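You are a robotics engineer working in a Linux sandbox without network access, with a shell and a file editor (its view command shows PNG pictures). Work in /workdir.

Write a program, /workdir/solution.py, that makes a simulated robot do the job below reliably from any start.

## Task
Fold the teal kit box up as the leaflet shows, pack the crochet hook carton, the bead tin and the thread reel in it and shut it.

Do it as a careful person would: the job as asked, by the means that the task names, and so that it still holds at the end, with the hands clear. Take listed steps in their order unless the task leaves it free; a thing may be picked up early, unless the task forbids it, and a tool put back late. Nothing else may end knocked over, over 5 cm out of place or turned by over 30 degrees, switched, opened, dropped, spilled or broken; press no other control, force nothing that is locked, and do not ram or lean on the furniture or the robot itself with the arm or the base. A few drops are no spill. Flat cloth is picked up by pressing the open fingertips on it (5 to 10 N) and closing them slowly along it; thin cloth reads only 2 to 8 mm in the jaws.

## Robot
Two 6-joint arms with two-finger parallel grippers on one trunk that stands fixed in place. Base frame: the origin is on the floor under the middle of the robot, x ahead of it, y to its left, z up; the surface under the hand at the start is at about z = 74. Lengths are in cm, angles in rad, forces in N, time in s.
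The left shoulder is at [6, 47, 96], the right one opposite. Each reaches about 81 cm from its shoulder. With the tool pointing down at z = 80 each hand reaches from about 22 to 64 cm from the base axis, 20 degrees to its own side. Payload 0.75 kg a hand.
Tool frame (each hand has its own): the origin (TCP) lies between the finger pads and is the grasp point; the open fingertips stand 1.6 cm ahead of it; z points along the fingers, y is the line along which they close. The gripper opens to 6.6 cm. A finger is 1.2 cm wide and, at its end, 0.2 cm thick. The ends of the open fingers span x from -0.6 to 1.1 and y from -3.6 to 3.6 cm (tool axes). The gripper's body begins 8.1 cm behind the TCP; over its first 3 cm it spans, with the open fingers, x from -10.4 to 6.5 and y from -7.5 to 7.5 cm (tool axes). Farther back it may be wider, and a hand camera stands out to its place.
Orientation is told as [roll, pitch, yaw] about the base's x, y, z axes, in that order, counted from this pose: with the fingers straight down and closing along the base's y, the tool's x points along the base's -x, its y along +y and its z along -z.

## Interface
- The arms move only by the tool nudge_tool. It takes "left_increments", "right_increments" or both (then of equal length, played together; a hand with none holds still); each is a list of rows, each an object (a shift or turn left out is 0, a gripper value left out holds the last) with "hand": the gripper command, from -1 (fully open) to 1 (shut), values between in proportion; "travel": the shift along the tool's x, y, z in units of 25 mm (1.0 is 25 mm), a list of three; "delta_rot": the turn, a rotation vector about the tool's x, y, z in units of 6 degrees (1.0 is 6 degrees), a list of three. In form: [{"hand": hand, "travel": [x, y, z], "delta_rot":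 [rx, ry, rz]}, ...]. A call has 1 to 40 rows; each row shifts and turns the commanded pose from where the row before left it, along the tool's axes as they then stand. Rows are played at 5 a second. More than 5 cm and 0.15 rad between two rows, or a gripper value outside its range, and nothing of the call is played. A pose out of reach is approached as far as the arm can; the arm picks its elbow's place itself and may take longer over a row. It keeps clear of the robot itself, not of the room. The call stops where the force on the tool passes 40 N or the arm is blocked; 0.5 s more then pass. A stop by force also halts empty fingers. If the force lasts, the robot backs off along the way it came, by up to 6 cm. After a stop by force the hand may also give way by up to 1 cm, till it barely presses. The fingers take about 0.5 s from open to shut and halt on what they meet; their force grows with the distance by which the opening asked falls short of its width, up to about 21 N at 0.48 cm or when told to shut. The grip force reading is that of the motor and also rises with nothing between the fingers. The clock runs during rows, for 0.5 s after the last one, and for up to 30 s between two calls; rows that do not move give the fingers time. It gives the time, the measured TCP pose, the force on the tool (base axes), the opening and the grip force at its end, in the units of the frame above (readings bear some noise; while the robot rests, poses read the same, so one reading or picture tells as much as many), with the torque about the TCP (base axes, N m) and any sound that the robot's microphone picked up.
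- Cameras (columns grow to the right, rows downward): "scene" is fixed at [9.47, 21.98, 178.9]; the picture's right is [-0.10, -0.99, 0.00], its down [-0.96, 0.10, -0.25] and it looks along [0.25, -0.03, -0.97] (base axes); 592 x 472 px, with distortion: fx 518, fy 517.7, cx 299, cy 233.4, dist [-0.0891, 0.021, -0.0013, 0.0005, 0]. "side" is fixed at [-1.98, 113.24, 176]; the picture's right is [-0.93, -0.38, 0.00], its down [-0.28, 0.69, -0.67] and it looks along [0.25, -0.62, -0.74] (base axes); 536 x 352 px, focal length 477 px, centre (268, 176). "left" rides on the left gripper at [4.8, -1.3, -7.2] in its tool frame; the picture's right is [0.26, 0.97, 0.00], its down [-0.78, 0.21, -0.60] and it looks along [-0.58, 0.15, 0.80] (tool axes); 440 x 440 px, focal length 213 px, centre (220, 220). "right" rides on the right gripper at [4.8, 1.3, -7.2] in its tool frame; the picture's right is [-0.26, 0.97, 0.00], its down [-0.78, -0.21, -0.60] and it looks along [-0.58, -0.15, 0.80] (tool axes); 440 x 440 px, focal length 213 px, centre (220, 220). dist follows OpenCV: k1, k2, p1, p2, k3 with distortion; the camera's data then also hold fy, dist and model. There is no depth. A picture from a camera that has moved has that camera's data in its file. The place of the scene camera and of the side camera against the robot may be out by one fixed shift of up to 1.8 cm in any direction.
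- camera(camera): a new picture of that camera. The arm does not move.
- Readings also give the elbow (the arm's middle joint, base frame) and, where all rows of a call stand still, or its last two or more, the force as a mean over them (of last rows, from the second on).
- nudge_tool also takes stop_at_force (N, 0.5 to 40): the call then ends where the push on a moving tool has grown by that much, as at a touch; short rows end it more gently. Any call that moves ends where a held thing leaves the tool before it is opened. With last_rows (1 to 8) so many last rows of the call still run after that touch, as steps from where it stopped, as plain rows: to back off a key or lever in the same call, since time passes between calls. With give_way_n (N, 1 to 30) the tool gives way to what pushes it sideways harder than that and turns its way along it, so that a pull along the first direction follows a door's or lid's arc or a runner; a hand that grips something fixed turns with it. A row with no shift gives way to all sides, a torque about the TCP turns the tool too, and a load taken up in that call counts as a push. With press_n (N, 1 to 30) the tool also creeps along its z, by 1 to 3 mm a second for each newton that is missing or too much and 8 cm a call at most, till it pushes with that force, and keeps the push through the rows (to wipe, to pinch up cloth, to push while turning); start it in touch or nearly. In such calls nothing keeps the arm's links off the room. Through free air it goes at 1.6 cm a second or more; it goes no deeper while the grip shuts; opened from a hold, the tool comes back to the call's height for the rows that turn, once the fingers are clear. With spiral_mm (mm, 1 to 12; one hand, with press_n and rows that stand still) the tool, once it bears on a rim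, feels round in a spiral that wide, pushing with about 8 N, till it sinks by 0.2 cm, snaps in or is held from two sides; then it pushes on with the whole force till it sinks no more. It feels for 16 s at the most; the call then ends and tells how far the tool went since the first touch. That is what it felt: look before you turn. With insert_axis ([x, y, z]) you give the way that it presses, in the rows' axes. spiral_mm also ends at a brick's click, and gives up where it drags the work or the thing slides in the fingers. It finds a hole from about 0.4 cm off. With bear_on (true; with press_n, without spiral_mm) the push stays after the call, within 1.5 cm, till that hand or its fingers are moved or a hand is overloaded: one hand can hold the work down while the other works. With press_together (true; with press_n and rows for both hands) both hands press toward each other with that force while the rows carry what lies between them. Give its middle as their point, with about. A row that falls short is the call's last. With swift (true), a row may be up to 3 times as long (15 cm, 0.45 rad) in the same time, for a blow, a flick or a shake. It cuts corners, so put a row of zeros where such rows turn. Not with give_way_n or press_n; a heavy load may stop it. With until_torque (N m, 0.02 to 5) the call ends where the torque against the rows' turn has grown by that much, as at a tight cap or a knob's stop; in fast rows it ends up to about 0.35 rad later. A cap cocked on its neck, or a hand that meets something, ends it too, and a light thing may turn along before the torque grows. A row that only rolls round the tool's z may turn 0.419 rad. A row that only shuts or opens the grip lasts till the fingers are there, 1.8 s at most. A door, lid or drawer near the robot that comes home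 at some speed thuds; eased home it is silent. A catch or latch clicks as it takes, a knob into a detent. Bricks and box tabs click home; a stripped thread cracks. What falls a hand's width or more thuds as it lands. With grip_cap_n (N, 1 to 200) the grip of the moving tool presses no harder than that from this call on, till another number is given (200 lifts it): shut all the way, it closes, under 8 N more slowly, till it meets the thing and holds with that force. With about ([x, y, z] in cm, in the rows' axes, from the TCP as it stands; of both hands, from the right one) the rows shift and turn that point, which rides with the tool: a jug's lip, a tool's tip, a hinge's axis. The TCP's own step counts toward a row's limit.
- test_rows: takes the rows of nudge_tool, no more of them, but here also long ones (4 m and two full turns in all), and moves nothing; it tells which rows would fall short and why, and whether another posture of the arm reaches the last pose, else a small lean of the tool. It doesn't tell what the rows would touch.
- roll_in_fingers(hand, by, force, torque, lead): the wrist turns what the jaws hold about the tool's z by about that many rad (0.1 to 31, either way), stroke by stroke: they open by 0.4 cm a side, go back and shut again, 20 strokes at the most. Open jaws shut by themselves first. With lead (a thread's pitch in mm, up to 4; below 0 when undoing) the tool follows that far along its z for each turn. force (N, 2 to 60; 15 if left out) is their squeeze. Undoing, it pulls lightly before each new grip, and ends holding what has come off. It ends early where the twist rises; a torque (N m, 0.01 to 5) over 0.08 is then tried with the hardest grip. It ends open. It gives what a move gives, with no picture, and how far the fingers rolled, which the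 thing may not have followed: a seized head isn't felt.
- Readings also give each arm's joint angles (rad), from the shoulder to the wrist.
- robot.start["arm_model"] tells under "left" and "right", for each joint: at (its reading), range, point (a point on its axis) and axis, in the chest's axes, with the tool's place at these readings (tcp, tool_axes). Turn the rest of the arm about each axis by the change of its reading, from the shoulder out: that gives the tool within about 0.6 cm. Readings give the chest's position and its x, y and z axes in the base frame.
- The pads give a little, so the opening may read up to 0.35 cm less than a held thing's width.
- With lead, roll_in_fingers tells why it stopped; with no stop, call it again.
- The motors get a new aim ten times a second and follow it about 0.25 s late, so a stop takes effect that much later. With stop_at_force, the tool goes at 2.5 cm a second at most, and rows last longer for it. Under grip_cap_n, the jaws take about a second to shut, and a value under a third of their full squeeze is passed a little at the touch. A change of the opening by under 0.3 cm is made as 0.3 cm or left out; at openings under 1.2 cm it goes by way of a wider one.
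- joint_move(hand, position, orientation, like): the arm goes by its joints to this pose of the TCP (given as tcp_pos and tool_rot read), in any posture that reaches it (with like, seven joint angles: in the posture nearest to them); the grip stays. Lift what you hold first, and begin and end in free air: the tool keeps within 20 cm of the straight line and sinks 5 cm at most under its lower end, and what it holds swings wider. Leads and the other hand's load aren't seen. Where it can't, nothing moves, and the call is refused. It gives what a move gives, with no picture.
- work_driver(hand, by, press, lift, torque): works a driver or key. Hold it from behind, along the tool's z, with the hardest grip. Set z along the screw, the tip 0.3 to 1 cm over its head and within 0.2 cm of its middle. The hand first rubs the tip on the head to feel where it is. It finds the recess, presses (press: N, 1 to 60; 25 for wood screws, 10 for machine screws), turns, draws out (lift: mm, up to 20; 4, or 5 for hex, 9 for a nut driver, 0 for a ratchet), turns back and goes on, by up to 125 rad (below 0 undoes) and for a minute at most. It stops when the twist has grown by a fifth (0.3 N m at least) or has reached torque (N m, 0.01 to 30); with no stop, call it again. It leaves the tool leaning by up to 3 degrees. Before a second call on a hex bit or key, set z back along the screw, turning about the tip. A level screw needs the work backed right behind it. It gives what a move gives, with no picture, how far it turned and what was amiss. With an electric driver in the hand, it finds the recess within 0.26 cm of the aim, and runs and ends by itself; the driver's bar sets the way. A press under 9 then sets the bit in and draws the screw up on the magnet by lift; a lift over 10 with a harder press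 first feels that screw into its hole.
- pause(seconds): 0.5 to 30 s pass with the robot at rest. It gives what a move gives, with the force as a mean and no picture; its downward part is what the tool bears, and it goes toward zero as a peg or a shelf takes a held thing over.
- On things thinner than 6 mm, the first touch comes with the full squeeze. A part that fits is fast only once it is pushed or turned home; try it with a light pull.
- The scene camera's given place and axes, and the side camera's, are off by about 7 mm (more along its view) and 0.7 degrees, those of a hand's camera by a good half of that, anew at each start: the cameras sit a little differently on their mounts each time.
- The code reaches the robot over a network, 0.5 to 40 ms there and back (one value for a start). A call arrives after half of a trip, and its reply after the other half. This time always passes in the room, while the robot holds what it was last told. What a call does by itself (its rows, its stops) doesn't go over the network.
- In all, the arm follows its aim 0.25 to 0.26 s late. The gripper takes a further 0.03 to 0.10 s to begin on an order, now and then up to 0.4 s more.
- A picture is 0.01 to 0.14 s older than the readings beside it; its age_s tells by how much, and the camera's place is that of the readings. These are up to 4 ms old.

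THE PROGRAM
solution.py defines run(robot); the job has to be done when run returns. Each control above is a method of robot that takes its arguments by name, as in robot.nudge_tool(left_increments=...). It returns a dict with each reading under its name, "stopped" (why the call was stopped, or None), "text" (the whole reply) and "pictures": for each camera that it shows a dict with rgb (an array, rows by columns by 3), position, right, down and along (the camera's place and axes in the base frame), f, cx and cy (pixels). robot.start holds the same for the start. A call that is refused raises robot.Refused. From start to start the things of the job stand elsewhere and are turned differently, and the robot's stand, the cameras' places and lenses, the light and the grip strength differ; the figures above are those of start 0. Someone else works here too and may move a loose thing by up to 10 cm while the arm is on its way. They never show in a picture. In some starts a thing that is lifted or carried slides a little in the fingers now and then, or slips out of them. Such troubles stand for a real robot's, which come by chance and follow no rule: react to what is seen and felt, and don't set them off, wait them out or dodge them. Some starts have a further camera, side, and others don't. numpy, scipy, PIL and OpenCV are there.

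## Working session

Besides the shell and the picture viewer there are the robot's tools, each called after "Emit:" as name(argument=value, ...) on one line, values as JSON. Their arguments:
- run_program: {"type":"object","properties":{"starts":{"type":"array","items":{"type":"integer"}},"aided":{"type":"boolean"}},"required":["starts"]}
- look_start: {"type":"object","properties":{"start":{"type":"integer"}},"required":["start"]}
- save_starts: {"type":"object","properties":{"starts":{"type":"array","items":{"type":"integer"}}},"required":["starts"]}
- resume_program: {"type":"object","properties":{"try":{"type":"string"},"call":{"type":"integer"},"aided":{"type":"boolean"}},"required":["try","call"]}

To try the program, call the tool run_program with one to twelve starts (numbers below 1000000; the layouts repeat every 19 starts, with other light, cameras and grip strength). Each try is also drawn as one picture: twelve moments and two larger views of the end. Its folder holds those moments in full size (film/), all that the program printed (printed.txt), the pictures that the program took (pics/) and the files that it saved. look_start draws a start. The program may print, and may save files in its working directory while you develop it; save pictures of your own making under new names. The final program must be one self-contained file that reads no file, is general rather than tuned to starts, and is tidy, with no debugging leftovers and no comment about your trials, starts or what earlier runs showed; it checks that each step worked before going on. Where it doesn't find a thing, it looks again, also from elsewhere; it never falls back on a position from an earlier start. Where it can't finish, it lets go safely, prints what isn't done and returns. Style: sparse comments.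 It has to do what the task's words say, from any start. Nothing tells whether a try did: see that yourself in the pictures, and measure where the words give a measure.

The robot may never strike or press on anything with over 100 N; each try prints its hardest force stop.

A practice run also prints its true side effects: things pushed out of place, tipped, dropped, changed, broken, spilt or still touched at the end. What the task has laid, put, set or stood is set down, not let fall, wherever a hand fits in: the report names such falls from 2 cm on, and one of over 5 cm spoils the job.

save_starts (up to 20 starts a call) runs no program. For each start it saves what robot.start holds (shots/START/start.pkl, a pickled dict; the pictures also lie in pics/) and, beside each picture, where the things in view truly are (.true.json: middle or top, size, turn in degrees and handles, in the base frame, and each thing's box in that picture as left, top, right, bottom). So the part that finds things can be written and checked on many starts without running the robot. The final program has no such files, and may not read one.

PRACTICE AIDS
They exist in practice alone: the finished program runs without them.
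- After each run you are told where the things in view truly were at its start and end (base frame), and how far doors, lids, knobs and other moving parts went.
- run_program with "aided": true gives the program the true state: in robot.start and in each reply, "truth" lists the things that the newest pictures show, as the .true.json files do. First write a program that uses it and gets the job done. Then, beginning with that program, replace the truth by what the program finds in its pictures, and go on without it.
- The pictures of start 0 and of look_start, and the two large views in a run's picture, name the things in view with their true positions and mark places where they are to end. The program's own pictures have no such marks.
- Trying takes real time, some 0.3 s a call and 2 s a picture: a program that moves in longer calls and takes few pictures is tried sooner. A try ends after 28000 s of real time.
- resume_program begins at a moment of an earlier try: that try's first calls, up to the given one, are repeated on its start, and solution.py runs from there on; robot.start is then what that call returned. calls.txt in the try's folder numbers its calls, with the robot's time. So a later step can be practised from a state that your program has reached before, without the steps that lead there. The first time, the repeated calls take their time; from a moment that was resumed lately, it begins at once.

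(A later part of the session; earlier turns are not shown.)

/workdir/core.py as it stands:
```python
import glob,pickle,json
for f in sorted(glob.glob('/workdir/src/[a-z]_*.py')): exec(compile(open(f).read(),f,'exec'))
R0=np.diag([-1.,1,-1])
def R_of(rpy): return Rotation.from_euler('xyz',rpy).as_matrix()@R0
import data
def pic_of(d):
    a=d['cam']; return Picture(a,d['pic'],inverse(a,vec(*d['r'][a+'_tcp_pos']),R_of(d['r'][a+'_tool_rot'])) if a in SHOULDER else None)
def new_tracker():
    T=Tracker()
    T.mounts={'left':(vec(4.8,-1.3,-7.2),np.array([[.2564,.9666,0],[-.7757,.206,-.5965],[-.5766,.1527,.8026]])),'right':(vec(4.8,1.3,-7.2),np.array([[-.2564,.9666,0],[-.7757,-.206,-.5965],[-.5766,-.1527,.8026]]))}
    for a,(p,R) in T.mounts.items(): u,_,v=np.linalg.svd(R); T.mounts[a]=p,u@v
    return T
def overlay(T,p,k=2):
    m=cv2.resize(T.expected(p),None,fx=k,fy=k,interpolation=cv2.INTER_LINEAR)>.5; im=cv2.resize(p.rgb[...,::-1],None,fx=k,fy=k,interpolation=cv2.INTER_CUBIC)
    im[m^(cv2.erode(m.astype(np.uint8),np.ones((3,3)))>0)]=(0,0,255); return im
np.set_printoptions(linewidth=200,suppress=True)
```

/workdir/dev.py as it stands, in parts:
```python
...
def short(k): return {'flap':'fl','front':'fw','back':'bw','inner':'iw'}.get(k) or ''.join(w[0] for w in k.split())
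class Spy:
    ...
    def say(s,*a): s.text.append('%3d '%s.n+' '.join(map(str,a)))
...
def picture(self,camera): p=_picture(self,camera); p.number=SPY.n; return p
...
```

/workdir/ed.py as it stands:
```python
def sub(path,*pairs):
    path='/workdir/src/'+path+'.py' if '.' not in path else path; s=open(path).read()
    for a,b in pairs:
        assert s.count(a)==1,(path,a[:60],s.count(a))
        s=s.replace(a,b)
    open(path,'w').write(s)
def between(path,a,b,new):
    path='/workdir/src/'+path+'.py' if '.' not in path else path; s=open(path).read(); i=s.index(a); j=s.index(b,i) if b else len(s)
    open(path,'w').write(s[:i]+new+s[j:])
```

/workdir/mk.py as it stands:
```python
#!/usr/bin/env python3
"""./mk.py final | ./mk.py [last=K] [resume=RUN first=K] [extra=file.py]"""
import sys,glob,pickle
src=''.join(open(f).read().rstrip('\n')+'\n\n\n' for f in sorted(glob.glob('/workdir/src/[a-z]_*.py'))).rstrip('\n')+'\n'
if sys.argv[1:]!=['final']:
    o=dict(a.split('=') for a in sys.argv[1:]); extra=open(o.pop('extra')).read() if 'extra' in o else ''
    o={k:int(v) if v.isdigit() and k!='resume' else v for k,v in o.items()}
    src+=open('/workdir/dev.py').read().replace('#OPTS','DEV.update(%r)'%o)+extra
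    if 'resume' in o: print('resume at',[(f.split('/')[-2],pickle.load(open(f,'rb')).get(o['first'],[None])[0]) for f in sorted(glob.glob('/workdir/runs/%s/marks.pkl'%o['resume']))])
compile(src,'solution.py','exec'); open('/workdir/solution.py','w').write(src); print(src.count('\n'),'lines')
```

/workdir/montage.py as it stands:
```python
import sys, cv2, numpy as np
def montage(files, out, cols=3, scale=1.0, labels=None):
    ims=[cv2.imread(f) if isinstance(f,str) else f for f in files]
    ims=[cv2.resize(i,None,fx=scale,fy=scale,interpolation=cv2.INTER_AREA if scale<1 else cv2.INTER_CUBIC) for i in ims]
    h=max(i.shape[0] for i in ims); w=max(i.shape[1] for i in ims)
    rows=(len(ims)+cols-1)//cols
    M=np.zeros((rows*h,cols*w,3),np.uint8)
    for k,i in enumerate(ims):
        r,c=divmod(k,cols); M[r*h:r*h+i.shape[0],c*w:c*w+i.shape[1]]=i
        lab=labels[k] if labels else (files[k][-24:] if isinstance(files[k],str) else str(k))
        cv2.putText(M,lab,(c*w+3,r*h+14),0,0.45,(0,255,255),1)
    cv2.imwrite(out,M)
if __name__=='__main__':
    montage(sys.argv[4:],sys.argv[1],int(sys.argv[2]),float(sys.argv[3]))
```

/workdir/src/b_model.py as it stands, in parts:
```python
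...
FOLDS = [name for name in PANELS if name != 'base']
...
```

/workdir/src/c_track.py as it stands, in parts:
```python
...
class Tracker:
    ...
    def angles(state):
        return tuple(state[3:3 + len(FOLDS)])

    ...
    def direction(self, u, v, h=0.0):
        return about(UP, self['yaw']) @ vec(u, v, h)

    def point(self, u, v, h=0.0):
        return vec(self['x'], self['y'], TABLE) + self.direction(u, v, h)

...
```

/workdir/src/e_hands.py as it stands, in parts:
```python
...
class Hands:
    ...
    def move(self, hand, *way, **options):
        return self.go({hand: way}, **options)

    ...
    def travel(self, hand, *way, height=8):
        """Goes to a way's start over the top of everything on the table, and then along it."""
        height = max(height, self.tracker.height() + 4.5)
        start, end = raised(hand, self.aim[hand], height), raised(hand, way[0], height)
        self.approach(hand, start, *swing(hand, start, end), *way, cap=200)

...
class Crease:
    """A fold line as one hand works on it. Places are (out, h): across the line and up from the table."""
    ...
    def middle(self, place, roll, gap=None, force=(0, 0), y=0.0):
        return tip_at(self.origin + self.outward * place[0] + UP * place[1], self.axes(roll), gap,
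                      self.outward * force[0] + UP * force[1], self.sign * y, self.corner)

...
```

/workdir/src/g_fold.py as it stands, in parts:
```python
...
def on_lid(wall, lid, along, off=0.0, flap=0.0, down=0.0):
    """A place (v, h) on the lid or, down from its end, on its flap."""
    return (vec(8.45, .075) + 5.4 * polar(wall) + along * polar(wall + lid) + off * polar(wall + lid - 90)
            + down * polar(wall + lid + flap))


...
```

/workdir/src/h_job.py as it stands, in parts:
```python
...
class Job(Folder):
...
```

```bash
cd /workdir && for r in runs/056_* runs/060_*; do echo -n "$r flap: "; awk '/== 9/,/== 11/' $r/trace.txt | grep "SEE" | grep -o " fl [-0-9]*~[0-9]*\(\[[-0-9]*\]\)\?" | tr '\n' ' '; echo -n " | sides: "; awk '/== 2/,/== 3/' $r/trace.txt | grep "SEE" | grep -o " [nf]s [89][0-9]~[0-9]*\(\[[-0-9]*\]\)\?" | tr '\n' ' ';  echo -n " | wings: "; awk '/== 8/,/== 9/' $r/trace.txt | grep "SEE" | grep -o " [nf]w [89][0-9]~[0-9]*\(\[[-0-9]*\]\)\?" | tr '\n' ' '; echo; done | sed 's/~[0-9]*//g; s/  */ /g; s/runs.//' | cut -c1-260
```

```text
056_start21 flap: fl 12[20] fl 81[80] fl 83[81] | sides: ns 88[88] ns 88[88] ns 88[88] fs 90[89] | wings: fw 80[80] fw 94[94] nw 91[92] 
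056_start22 flap: fl -2[3] fl -2[3] fl 17[24] fl 79[78] fl 81[79] | sides: fs 90[91] ns 87[87] | wings: fw 83[83] fw 88[88] fw 93[94] nw 91[92] 
056_start23 flap: fl 13[22] fl 14[22] fl 78[79] fl 79[80] | sides: ns 90[90] fs 90[90] | wings: fw 81[80] fw 93[93] nw 89[90] nw 95[95] 
056_start24 flap: fl -1[1] fl 17[22] fl 17[22] fl 79[78] fl 79[78] | sides: ns 87[86] fs 88[88] | wings: fw 92[92] nw 91[92] 
056_start25 flap: fl -1[1] fl 13[23] fl 81[81] fl 83[81] | sides: ns 87[87] fs 91[91] | wings: fw 80[79] fw 92[92] nw 88[89] nw 94[94] 
056_start26 flap: | sides: ns 86[86] ns 86[86] fs 85[85] ns 85[86] fs 90[92] | wings: fw 93[94] 
056_start28 flap: fl 10[21] fl 10[21] fl 10[21] fl 29[39] fl 78[80] fl 79[80] | sides: ns 89[90] fs 91[91] | wings: fw 80[80] fw 94[94] nw 94[95] 
056_start32 flap: fl 13[23] fl 78[79] fl 80[79] | sides: fs 89[89] ns 85[85] ns 85[85] ns 94[94] | wings: fw 80[79] fw 93[93] nw 93[93] 
056_start34 flap: fl 8[21] fl 9[21] fl 35[44] fl 80[80] fl 81[81] | sides: ns 81[79] ns 81[79] ns 85[84] ns 90[90] ns 89[89] ns 89[89] fs 83[84] fs 90[90] | wings: fw 81[81] fw 92[93] nw 92[92] 
056_start35 flap: fl -1[3] fl -1[3] fl 15[23] fl 79[80] fl 81[81] | sides: ns 88[88] fs 90[90] | wings: fw 80[80] fw 93[93] nw 92[93] 
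056_start36 flap: fl 11[21] fl 11[21] fl 80[79] fl 81[79] | sides: fs 87[86] ns 91[92] | wings: fw 80[80] fw 81[80] fw 93[92] nw 80[82] nw 91[92] 
056_start37 flap: fl -4[1] fl 13[22] fl 83[84] fl 84[81] | sides: ns 88[88] fs 89[89] | wings: fw 93[93] nw 92[93] 
060_start38 flap: fl -2 fl 14 fl 79 fl 80 | sides: fs 89 ns 85 ns 85 ns 92 | wings: fw 80 fw 92 nw 90 
060_start39 flap: fl -4 fl -4 fl 14 fl 80 fl 83 | sides: fs 89 ns 89 | wings: fw 93 nw 92 
060_start40 flap: fl 12 fl 38 fl 81 fl 83 | sides: ns 89 fs 87 | wings: fw 80 fw 94 nw 92 
060_start41 flap: fl 10 fl 79 fl 81 | sides: fs 90 ns 84 ns 90 | wings: fw 90 nw 92 
060_start43 flap: fl -0 fl 18 fl 77 fl 78 | sides: ns 89 fs 87 | wings: fw 91 nw 85 nw 95 
060_start45 flap: fl -3 fl 11 fl 77 fl 78 | sides: ns 87 fs 89 | wings: fw 80 fw 81 fw 91 nw 83 nw 86 nw 93 
060_start46 flap: fl 9 fl 26 fl 27 fl 78 fl 80 | sides: ns 85 ns 92 ns 90 ns 88 fs 89 | wings: fw 83 fw 93 nw 80 nw 83 nw 89 nw 91 
060_start47 flap: fl 11 fl 76 fl 79 | sides: ns 88 fs 87 | wings: fw 80 fw 94 nw 84 nw 93 
060_start48 flap: fl -4 fl 12 fl 76 fl 90 fl 86 | sides: ns 82 ns 83 ns 92 fs 92 | wings: fw 83 fw 91 nw 85 nw 90 
060_start49 flap: fl -5 fl 10 fl 81 fl 82 | sides: ns 84 ns 86 ns 86 ns 87 fs 84 fs 92 | wings: fw 87 fw 96 nw 90 
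060_start50 flap: fl -5 fl 14 fl 79 fl 79 | sides: ns 85 ns 92 ns 89 ns 90 fs 91 | wings: fw 92 nw 84 nw 94 
060_start51 flap: fl -4 fl 12 fl 28 fl 28 fl 78 fl 80 | sides: fs 86 fs 93 ns 89 | wings: fw 84 fw 96 nw 93 
```

```bash
cd /workdir && python3 rl.py 060_start48 4 625 660 718 738 2>&1 | tail -5
```

```text
Traceback (most recent call last):
  File "/workdir/rl.py", line 30, in <module>
    ok=T.observe(*P); t=R.truth(n); print(n,ok,(T.state[:3]-R.bias-[*t['box']['centre'][:2],t['box']['yaw']]).round(2),*['%s %.0f[%.0f]'%(k,T[k],t[k]['now']) for k in loose if k in t])
                                                                     ~^^^^^^^
KeyError: 'box'
```

```bash
cd /workdir && PYTHONPATH=. python3 - <<'E'
from ed import sub
sub('rl.py',("print(n,ok,(T.state[:3]-R.bias-[*t['box']['centre'][:2],t['box']['yaw']]).round(2),*['%s %.0f[%.0f]'%(k,T[k],t[k]['now']) for k in loose if k in t])",
"print(n,ok,(T.state[:3]-R.bias-[*t['box']['centre'][:2],t['box']['yaw']]).round(2) if 'box' in t else T.state[:3].round(1),*['%s %.0f[%.0f]'%(k,T[k],t[k]['now'] if k in t else -1) for k in loose])"))
E
python3 rl.py 060_start48 4 625 660 718 738 2>&1 | tail -5 | cut -c1-250
```

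```text
625 False [38.4 -1.4 -0.3] back 11[-1] lid 6[-1] flap 80[-1]
660 False [38.  -7.9 -7.8] front 90[-1] top 104[-1] inner 107[-1] back 90[-1] lid 65[-1] flap 78[-1] near front ear 90[-1] near back ear 87[-1] far front ear 87[-1] far back ear 91[-1]
718 False [38.3 -7.6 -7.9] top 101[-1] inner 106[-1] back 90[-1] lid 65[-1] flap 78[-1] near front ear 91[-1] near back ear 87[-1] far front ear 87[-1]
738 True [38.4 -7.1 -8.4] front 86[-1] top 91[-1] inner 97[-1] back 86[-1] lid 74[-1] flap 87[-1] near front ear 92[-1] near back ear 88[-1] far side 92[-1] far wing 93[-1] far front ear 88[-1] far back ear 92[-1]
```

View /workdir/v/m.png

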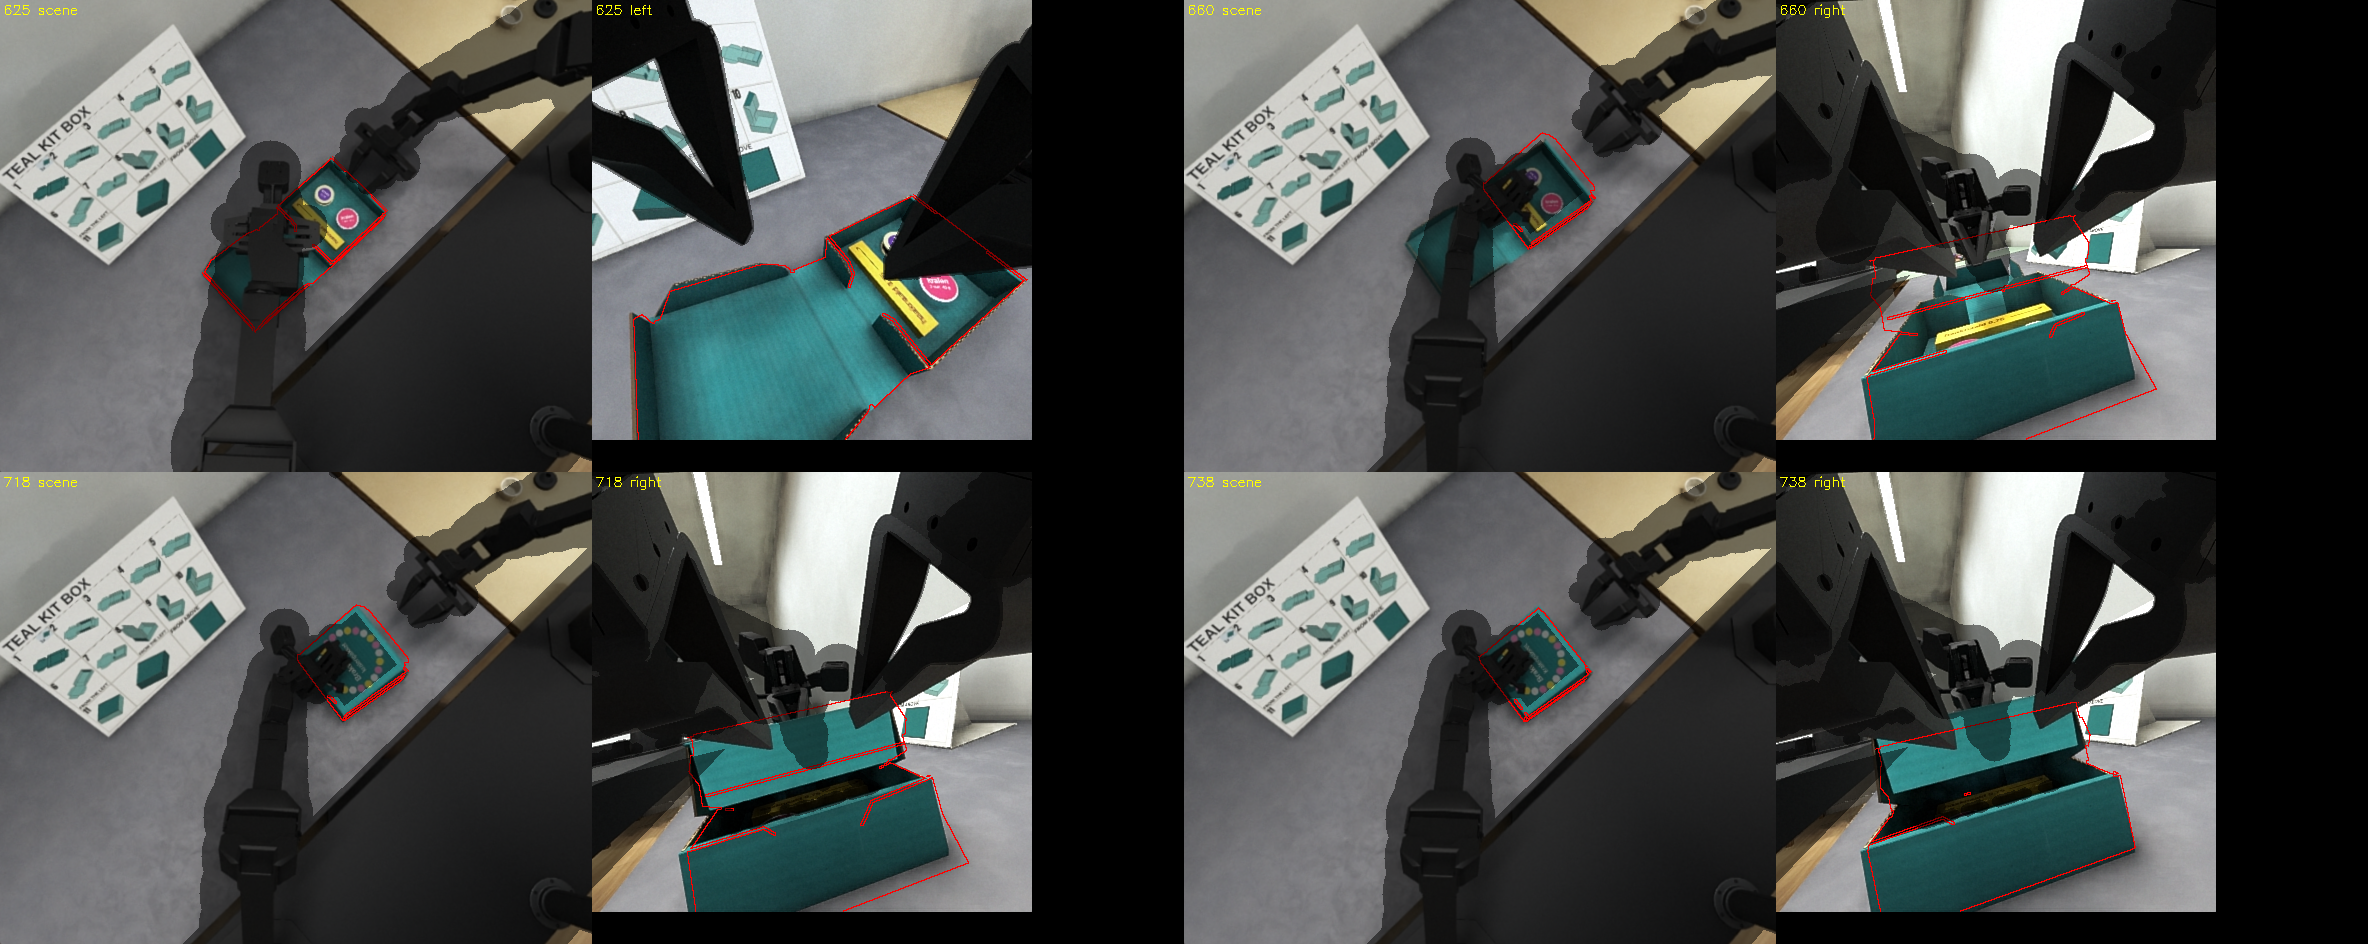

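```bash
cd /workdir && cat > x_jam.py <<'E'

def snap(self,tag):
    self.hands.picture('scene'); self.hands.picture('right'); SPY.say('SNAP',tag,' '.join('%s=%.1f'%(short(k),SPY.T[k]['now']) for k in FOLDS if k in SPY.T and SPY.T[k]['n']>=SPY.n-1),SPY.angles().split('box')[-1])
def bring(self):
    box, hands = self.box, self.hands
    crease = Crease('left', box.point(0, 0), box.direction(0, 1))
    def behind(wall, lid, along, lean=55):
        return crease.middle(on_lid(wall, lid, along, .2), -lean, 0)
    snap(self,'start')
    hands.travel('left', behind(5, 0, 21, 42))
    hands.move('left', behind(5, 0, 17, 42), behind(10, 0, 15.3, 44), behind(25, 0, 15.3, 48), behind(40, 8, 15), behind(52, 18, 14.5), step=1.2)
    for st in ((65,28,13),(75,32,11.5),(84,36,10.5),(90,43,9.6),(90,50,9.3)):
        hands.move('left',behind(*st),step=1.2); snap(self,str(st))
    hands.move('left',behind(84,36,10.5),behind(65,28,13),step=1.2); snap(self,'back')
    raise KeyboardInterrupt
Job.bring_lid_over=bring
E
./mk.py 'resume=060_start48' first=12 extra=x_jam.py
```

```text
resume at [('060_start48', 617)]
1911 lines
```

Emit:
resume_program(try="060_start48", call=617, aided=true)

```text
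start 48: the program ran to its end; ended at 1063 s after 30 calls; force stops 3, the hardest at 43 N; side effects: kit box lid is still touched; kit box roll is still touched; picture: runs/061_start48/film.png
truly, at the start (base frame, cm): teal kit box middle [47.3, 21.6, 74.1], turned 9.0 degrees; crochet hook carton middle [46.5, -18.3, 74.8], turned -16.0 degrees; teal kit box inside top [47.3, 21.7, 74.2], turned 9.0 degrees; bead tin middle [31.2, -8.3, 74.9], turned -99.0 degrees; thread reel middle [49.9, -4.6, 74.9], turned -127.0 degrees; teal kit box back wall middle [45.5, 32.6, 74.1], turned to -0.0 degrees (shut 90.0, open 0.0); teal kit box left back ear middle [34.4, 30.8, 74.1], turned to 0.0 degrees (shut 90.0, open 0.0); teal kit box left side middle [36.1, 19.8, 74.1], turned to -0.0 degrees (shut 90.0, open 0.0); teal kit box right back ear middle [56.7, 34.3, 74.1], turned to 0.0 degrees (shut 90.0, open 0.0); teal kit box right side middle [58.5, 23.4, 74.1], turned to -0.0 degrees (shut 90.0, open 0.0); teal kit box lid middle [43.8, 43.3, 74.1], turned to 0.0 degrees (shut 90.0, open 0.0); teal kit box front wall middle [49.1, 10.6, 74.1], turned to -0.0 degrees (shut 90.0, open 0.0); teal kit box left lid wing middle [33.5, 42.0, 74.1], turned to 0.0 degrees (shut 90.0, open 0.0); teal kit box left front ear middle [37.9, 8.8, 74.1], turned to -0.0 degrees (shut 90.0, open 0.0); teal kit box wall top middle [49.5, 7.7, 74.1], turned to -0.0 degrees (shut 90.0, open 0.0); teal kit box right lid wing middle [54.0, 45.3, 74.1], turned to 0.0 degrees (shut 90.0, open 0.0)
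truly, at the end (base frame, cm): teal kit box middle [39.8, -2.9, 74.1], turned -13.0 degrees; crochet hook carton middle [40.8, 0.2, 75.0], turned -12.0 degrees; teal kit box inside top [39.9, -2.7, 74.2], turned -13.0 degrees; bead tin middle [36.0, -4.2, 75.1], turned -136.0 degrees; thread reel middle [43.3, -6.1, 75.1], turned 174.0 degrees; teal kit box wall top middle [38.0, -10.8, 79.5], turned to 96.1 degrees (shut 90.0, open 0.0); teal kit box inner wall middle [38.1, -10.6, 76.8], turned to 84.2 degrees (shut 90.0, open 0.0); teal kit box front wall middle [38.0, -11.1, 76.8], turned to 90.5 degrees (shut 90.0, open 0.0); teal kit box lid flap middle [41.7, 5.5, 95.0], turned to 80.8 degrees (shut 90.0, open 0.0); teal kit box left front ear middle [32.5, -9.6, 76.8], turned to 90.1 degrees (shut 90.0, open 0.0); teal kit box right front ear middle [43.5, -12.1, 76.7], turned to 90.1 degrees (shut 90.0, open 0.0); teal kit box lid middle [42.3, 8.1, 86.6], turned to 37.7 degrees (shut 90.0, open 0.0); teal kit box left lid wing middle [33.7, 7.8, 86.9], turned to 88.5 degrees (shut 90.0, open 0.0); teal kit box left side middle [31.4, -1.0, 76.8], turned to 89.7 degrees (shut 90.0, open 0.0); teal kit box right side middle [48.2, -4.7, 76.8], turned to 91.2 degrees (shut 90.0, open 0.0); teal kit box right lid wing middle [49.9, 4.2, 86.9], turned to 89.3 degrees (shut 90.0, open 0.0)
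truly, parts that move: teal kit box back wall turns from 90 (shut) to 0 (open) degrees: -0 at the start, -9.8 to 5.8 on the way, 5.8 at the end; teal kit box left back ear turns from 90 (shut) to 0 (open) degrees: 0 at the start, -58.9 to 90.5 on the way, 89.3 at the end; teal kit box left side turns from 90 (shut) to 0 (open) degrees: -0 at the start, -0 to 157.6 on the way, 89.7 at the end; teal kit box right back ear turns from 90 (shut) to 0 (open) degrees: 0 at the start, -58.8 to 92.6 on the way, 91.3 at the end; teal kit box right side turns from 90 (shut) to 0 (open) degrees: -0 at the start, -0 to 157.7 on the way, 91.2 at the end; teal kit box lid turns from 90 (shut) to 0 (open) degrees: 0 at the start, -0.3 to 52.6 on the way, 37.7 at the end; teal kit box front wall turns from 90 (shut) to 0 (open) degrees: -0 at the start, -0.2 to 90.6 on the way, 90.5 at the end; teal kit box left lid wing turns from 90 (shut) to 0 (open) degrees: 0 at the start, 0 to 154.2 on the way, 88.5 at the end
resumed 060_start48 0.12
12@617 calls 647 78s

fw=90 t=96 iw=84 bw=6 l=38 fl=81 ns=90 nw=88 nfe=90 nbe=89 fs=91 fw=89 ffe=90 fbe=91 box [39.8, -2.9, 74.1] -13.0 t0
```

```bash
cd /workdir; grep -v "\. travel" runs/061_start48/trace.txt | cut -c1-230 | head -40; ls runs/061_start48/pics | tail -16 | tr '\n' ' '
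```

```text
617 == 12 shut the lid
620   BLIND sr q0.21 0.25 48 c0 (38.5 -1.4 -0) d(0.23 -0.34 -0.4) bw 88~2 l 90~6[15] fl 86~4[81] 
620   BLIND sr q0.21 0.26 51 c0 (38.5 -1.4 -0) d(0.23 -0.34 -0.4) bw 88~3 l 64~8[15] fl 78~8[81] 
620   SEE sr q0.06 0.00 2 c205 (38.4 -1.5 -0) d(0.14 -0.36 -0.3) bw 11~4 l 6~5[15] fl 80~4[81] 
620   SEE sr q0.06 0.00 16 c218 (38.4 -1.4 -0) d(0.14 -0.32 -0.4) bw 4~4 l 15~5[15] fl 78~4[81] 
620 bear_on_front
621   MISS right [ 0.19 -0.31 -0.58] 0.6
622   . bear_on_front  R8 (0.04 -6.66 5.77) g4.01/1 F[-5, -16, 27] fw=91 t=96 iw=84 bw=6 fl=81 ns=90 nfe=90 nbe=89 fs=91 ffe=90 fbe=91 box [38.3, -1.1, 74.1] 0.0 t0
625   BLIND sl q0.21 0.00 2 c0 (38.4 -1.5 -0) d(0.14 -0.46 -0.3) bw 11~4[6] l 6~5[15] fl 80~4[81] 
625   SEE sl q0.19 0.00 1 c387 (38.6 -1.2 0) d(0.32 -0.23 0.1) fw 89~3[91] t 93~8[96] iw 87~10[84] bw 7~2[6] l 12~3[15] fl 81~2[81] ns 90~1[90] nw 92~2[91] nfe 88~8[90] nbe 87~4[89] fs 93~2[91] fw 90~2[90] ffe 90~10[90] fbe 90~5[9
627 SNAP start fw=90.6 t=96.1 iw=84.2 fl=80.8 ns=89.8 nw=91.1 nfe=90.2 nbe=89.3 fs=91.2 ffe=90.1 fbe=91.3  [38.3, -1.0, 74.1] 0.0 t0
629   .   L25 (-0.03 17.02 17.53) g0.00/26 F[1, 1, -7] fw=90 t=96 iw=84 l=40 fl=81 ns=90 nw=91 nfe=90 fs=91 fw=90 ffe=90 box [38.3, -1.0, 74.1] 0.0 t0
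630   .   L6 (0.03 10.36 17.74) g0.00/25 F[-8, 7, 4] fw=90 t=96 iw=84 l=48 fl=81 ns=90 nw=91 nfe=90 fs=91 fw=90 ffe=90 box [38.3, -0.9, 74.1] 0.0 t0
632 SNAP (65, 28, 13) fw=90.5 t=96.2 iw=84.2 l=47.6 fl=80.8 ns=89.8 nw=91.1 nfe=90.1 fs=91.2 fw=90.5 ffe=90.1  [38.3, -0.9, 74.1] 0.0 t0
633   .   L4 (0.12 6.92 16.02) g0.00/25 F[-8, 9, 3] fw=90 t=96 iw=84 l=48 fl=81 ns=90 nw=91 nfe=90 fs=91 fw=90 ffe=90 box [38.3, -0.9, 74.1] 0.0 t0
635 SNAP (75, 32, 11.5) fw=90.5 t=96.2 iw=84.2 l=48.3 fl=80.8 ns=89.8 nw=91.1 nfe=90.1 fs=91.2 fw=90.5 ffe=90.1  [38.3, -0.9, 74.1] 0.0 t0
636   .   L3 (1.14 4.62 15.31) g0.00/26 F[-9, 19, 13] fw=90 t=96 iw=84 l=53 fl=81 ns=90 nw=91 nfe=90 fs=91 fw=90 ffe=90 box [39.0, -1.4, 74.2] -5.0 t1
638 SNAP (84, 36, 10.5) fw=90.5 t=96.1 iw=84.2 l=52.6 fl=80.8 ns=89.7 nw=90.7 nfe=90.1 fs=91.2 fw=90.3 ffe=90.1  [39.0, -1.4, 74.2] -5.0 t1
639   .   L3 (2.17 2.84 14.72) g0.00/25 F[-6, 23, 18] fw=90 t=96 iw=84 l=52 fl=81 ns=90 nw=90 nfe=90 fs=91 fw=90 ffe=90 box [39.7, -2.5, 74.1] -11.0 t0
641 SNAP (90, 43, 9.6) fw=90.5 t=96.2 iw=84.2 l=51.5 fl=80.8 ns=89.8 nw=89.7 nfe=90.1 fs=91.2 fw=90.0 ffe=90.0  [39.7, -2.5, 74.1] -11.0 t0
642   .   L1 (2.58 2.11 14.67) g0.00/25 F[-7, 24, 24] fw=90 t=96 iw=84 l=51 fl=81 ns=90 nw=89 nfe=90 fs=91 fw=90 ffe=90 box [40.0, -3.0, 74.1] -14.0 t0
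644 SNAP (90, 50, 9.3) fw=90.5 t=96.1 iw=84.2 l=51.4 fl=80.8 ns=89.7 nw=89.0 nfe=90.1 fs=91.2 fw=89.7 ffe=90.1  [40.0, -3.0, 74.1] -14.0 t0
645   .   L10 (-0.08 10.25 17.40) g0.00/25 F[10, -8, -6] fw=90 t=96 iw=84 l=38 fl=81 ns=90 nw=88 nfe=90 fs=91 fw=89 ffe=90 box [39.8, -2.9, 74.1] -13.0 t0
647 SNAP back fw=90.5 t=96.1 iw=84.2 l=37.7 fl=80.8 ns=89.7 nw=88.5 nfe=90.1 fs=91.2 fw=89.3 ffe=90.1  [39.8, -2.9, 74.1] -13.0 t0
647 -- calls 30 fw=90 t=96 iw=84 bw=6 l=38 fl=81 ns=90 nw=88 nfe=90 nbe=89 fs=91 fw=89 ffe=90 fbe=91 box [39.8, -2.9, 74.1] -13.0 t0
692_scene.json 692_scene.png 693_right.json 693_right.png 695_scene.json 695_scene.png 696_right.json 696_right.png 698_scene.json 698_scene.png 699_right.json 699_right.png 701_scene.json 701_scene.png 702_right.json 702_right.png 
```

```bash
cd /workdir/runs/061_start48/pics && python3 ../../../montage.py /workdir/v/m.png 3 1.3 689_scene.png 692_scene.png 695_scene.png 690_right.png 693_right.png 696_right.png 2>&1 | tail -2; ls | tail -30 | grep png | tr '\n' ' '
```

```text
680_left.png 681_scene.png 682_right.png 686_scene.png 687_right.png 689_scene.png 690_right.png 692_scene.png 693_right.png 695_scene.png 696_right.png 698_scene.png 699_right.png 701_scene.png 702_right.png 
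```

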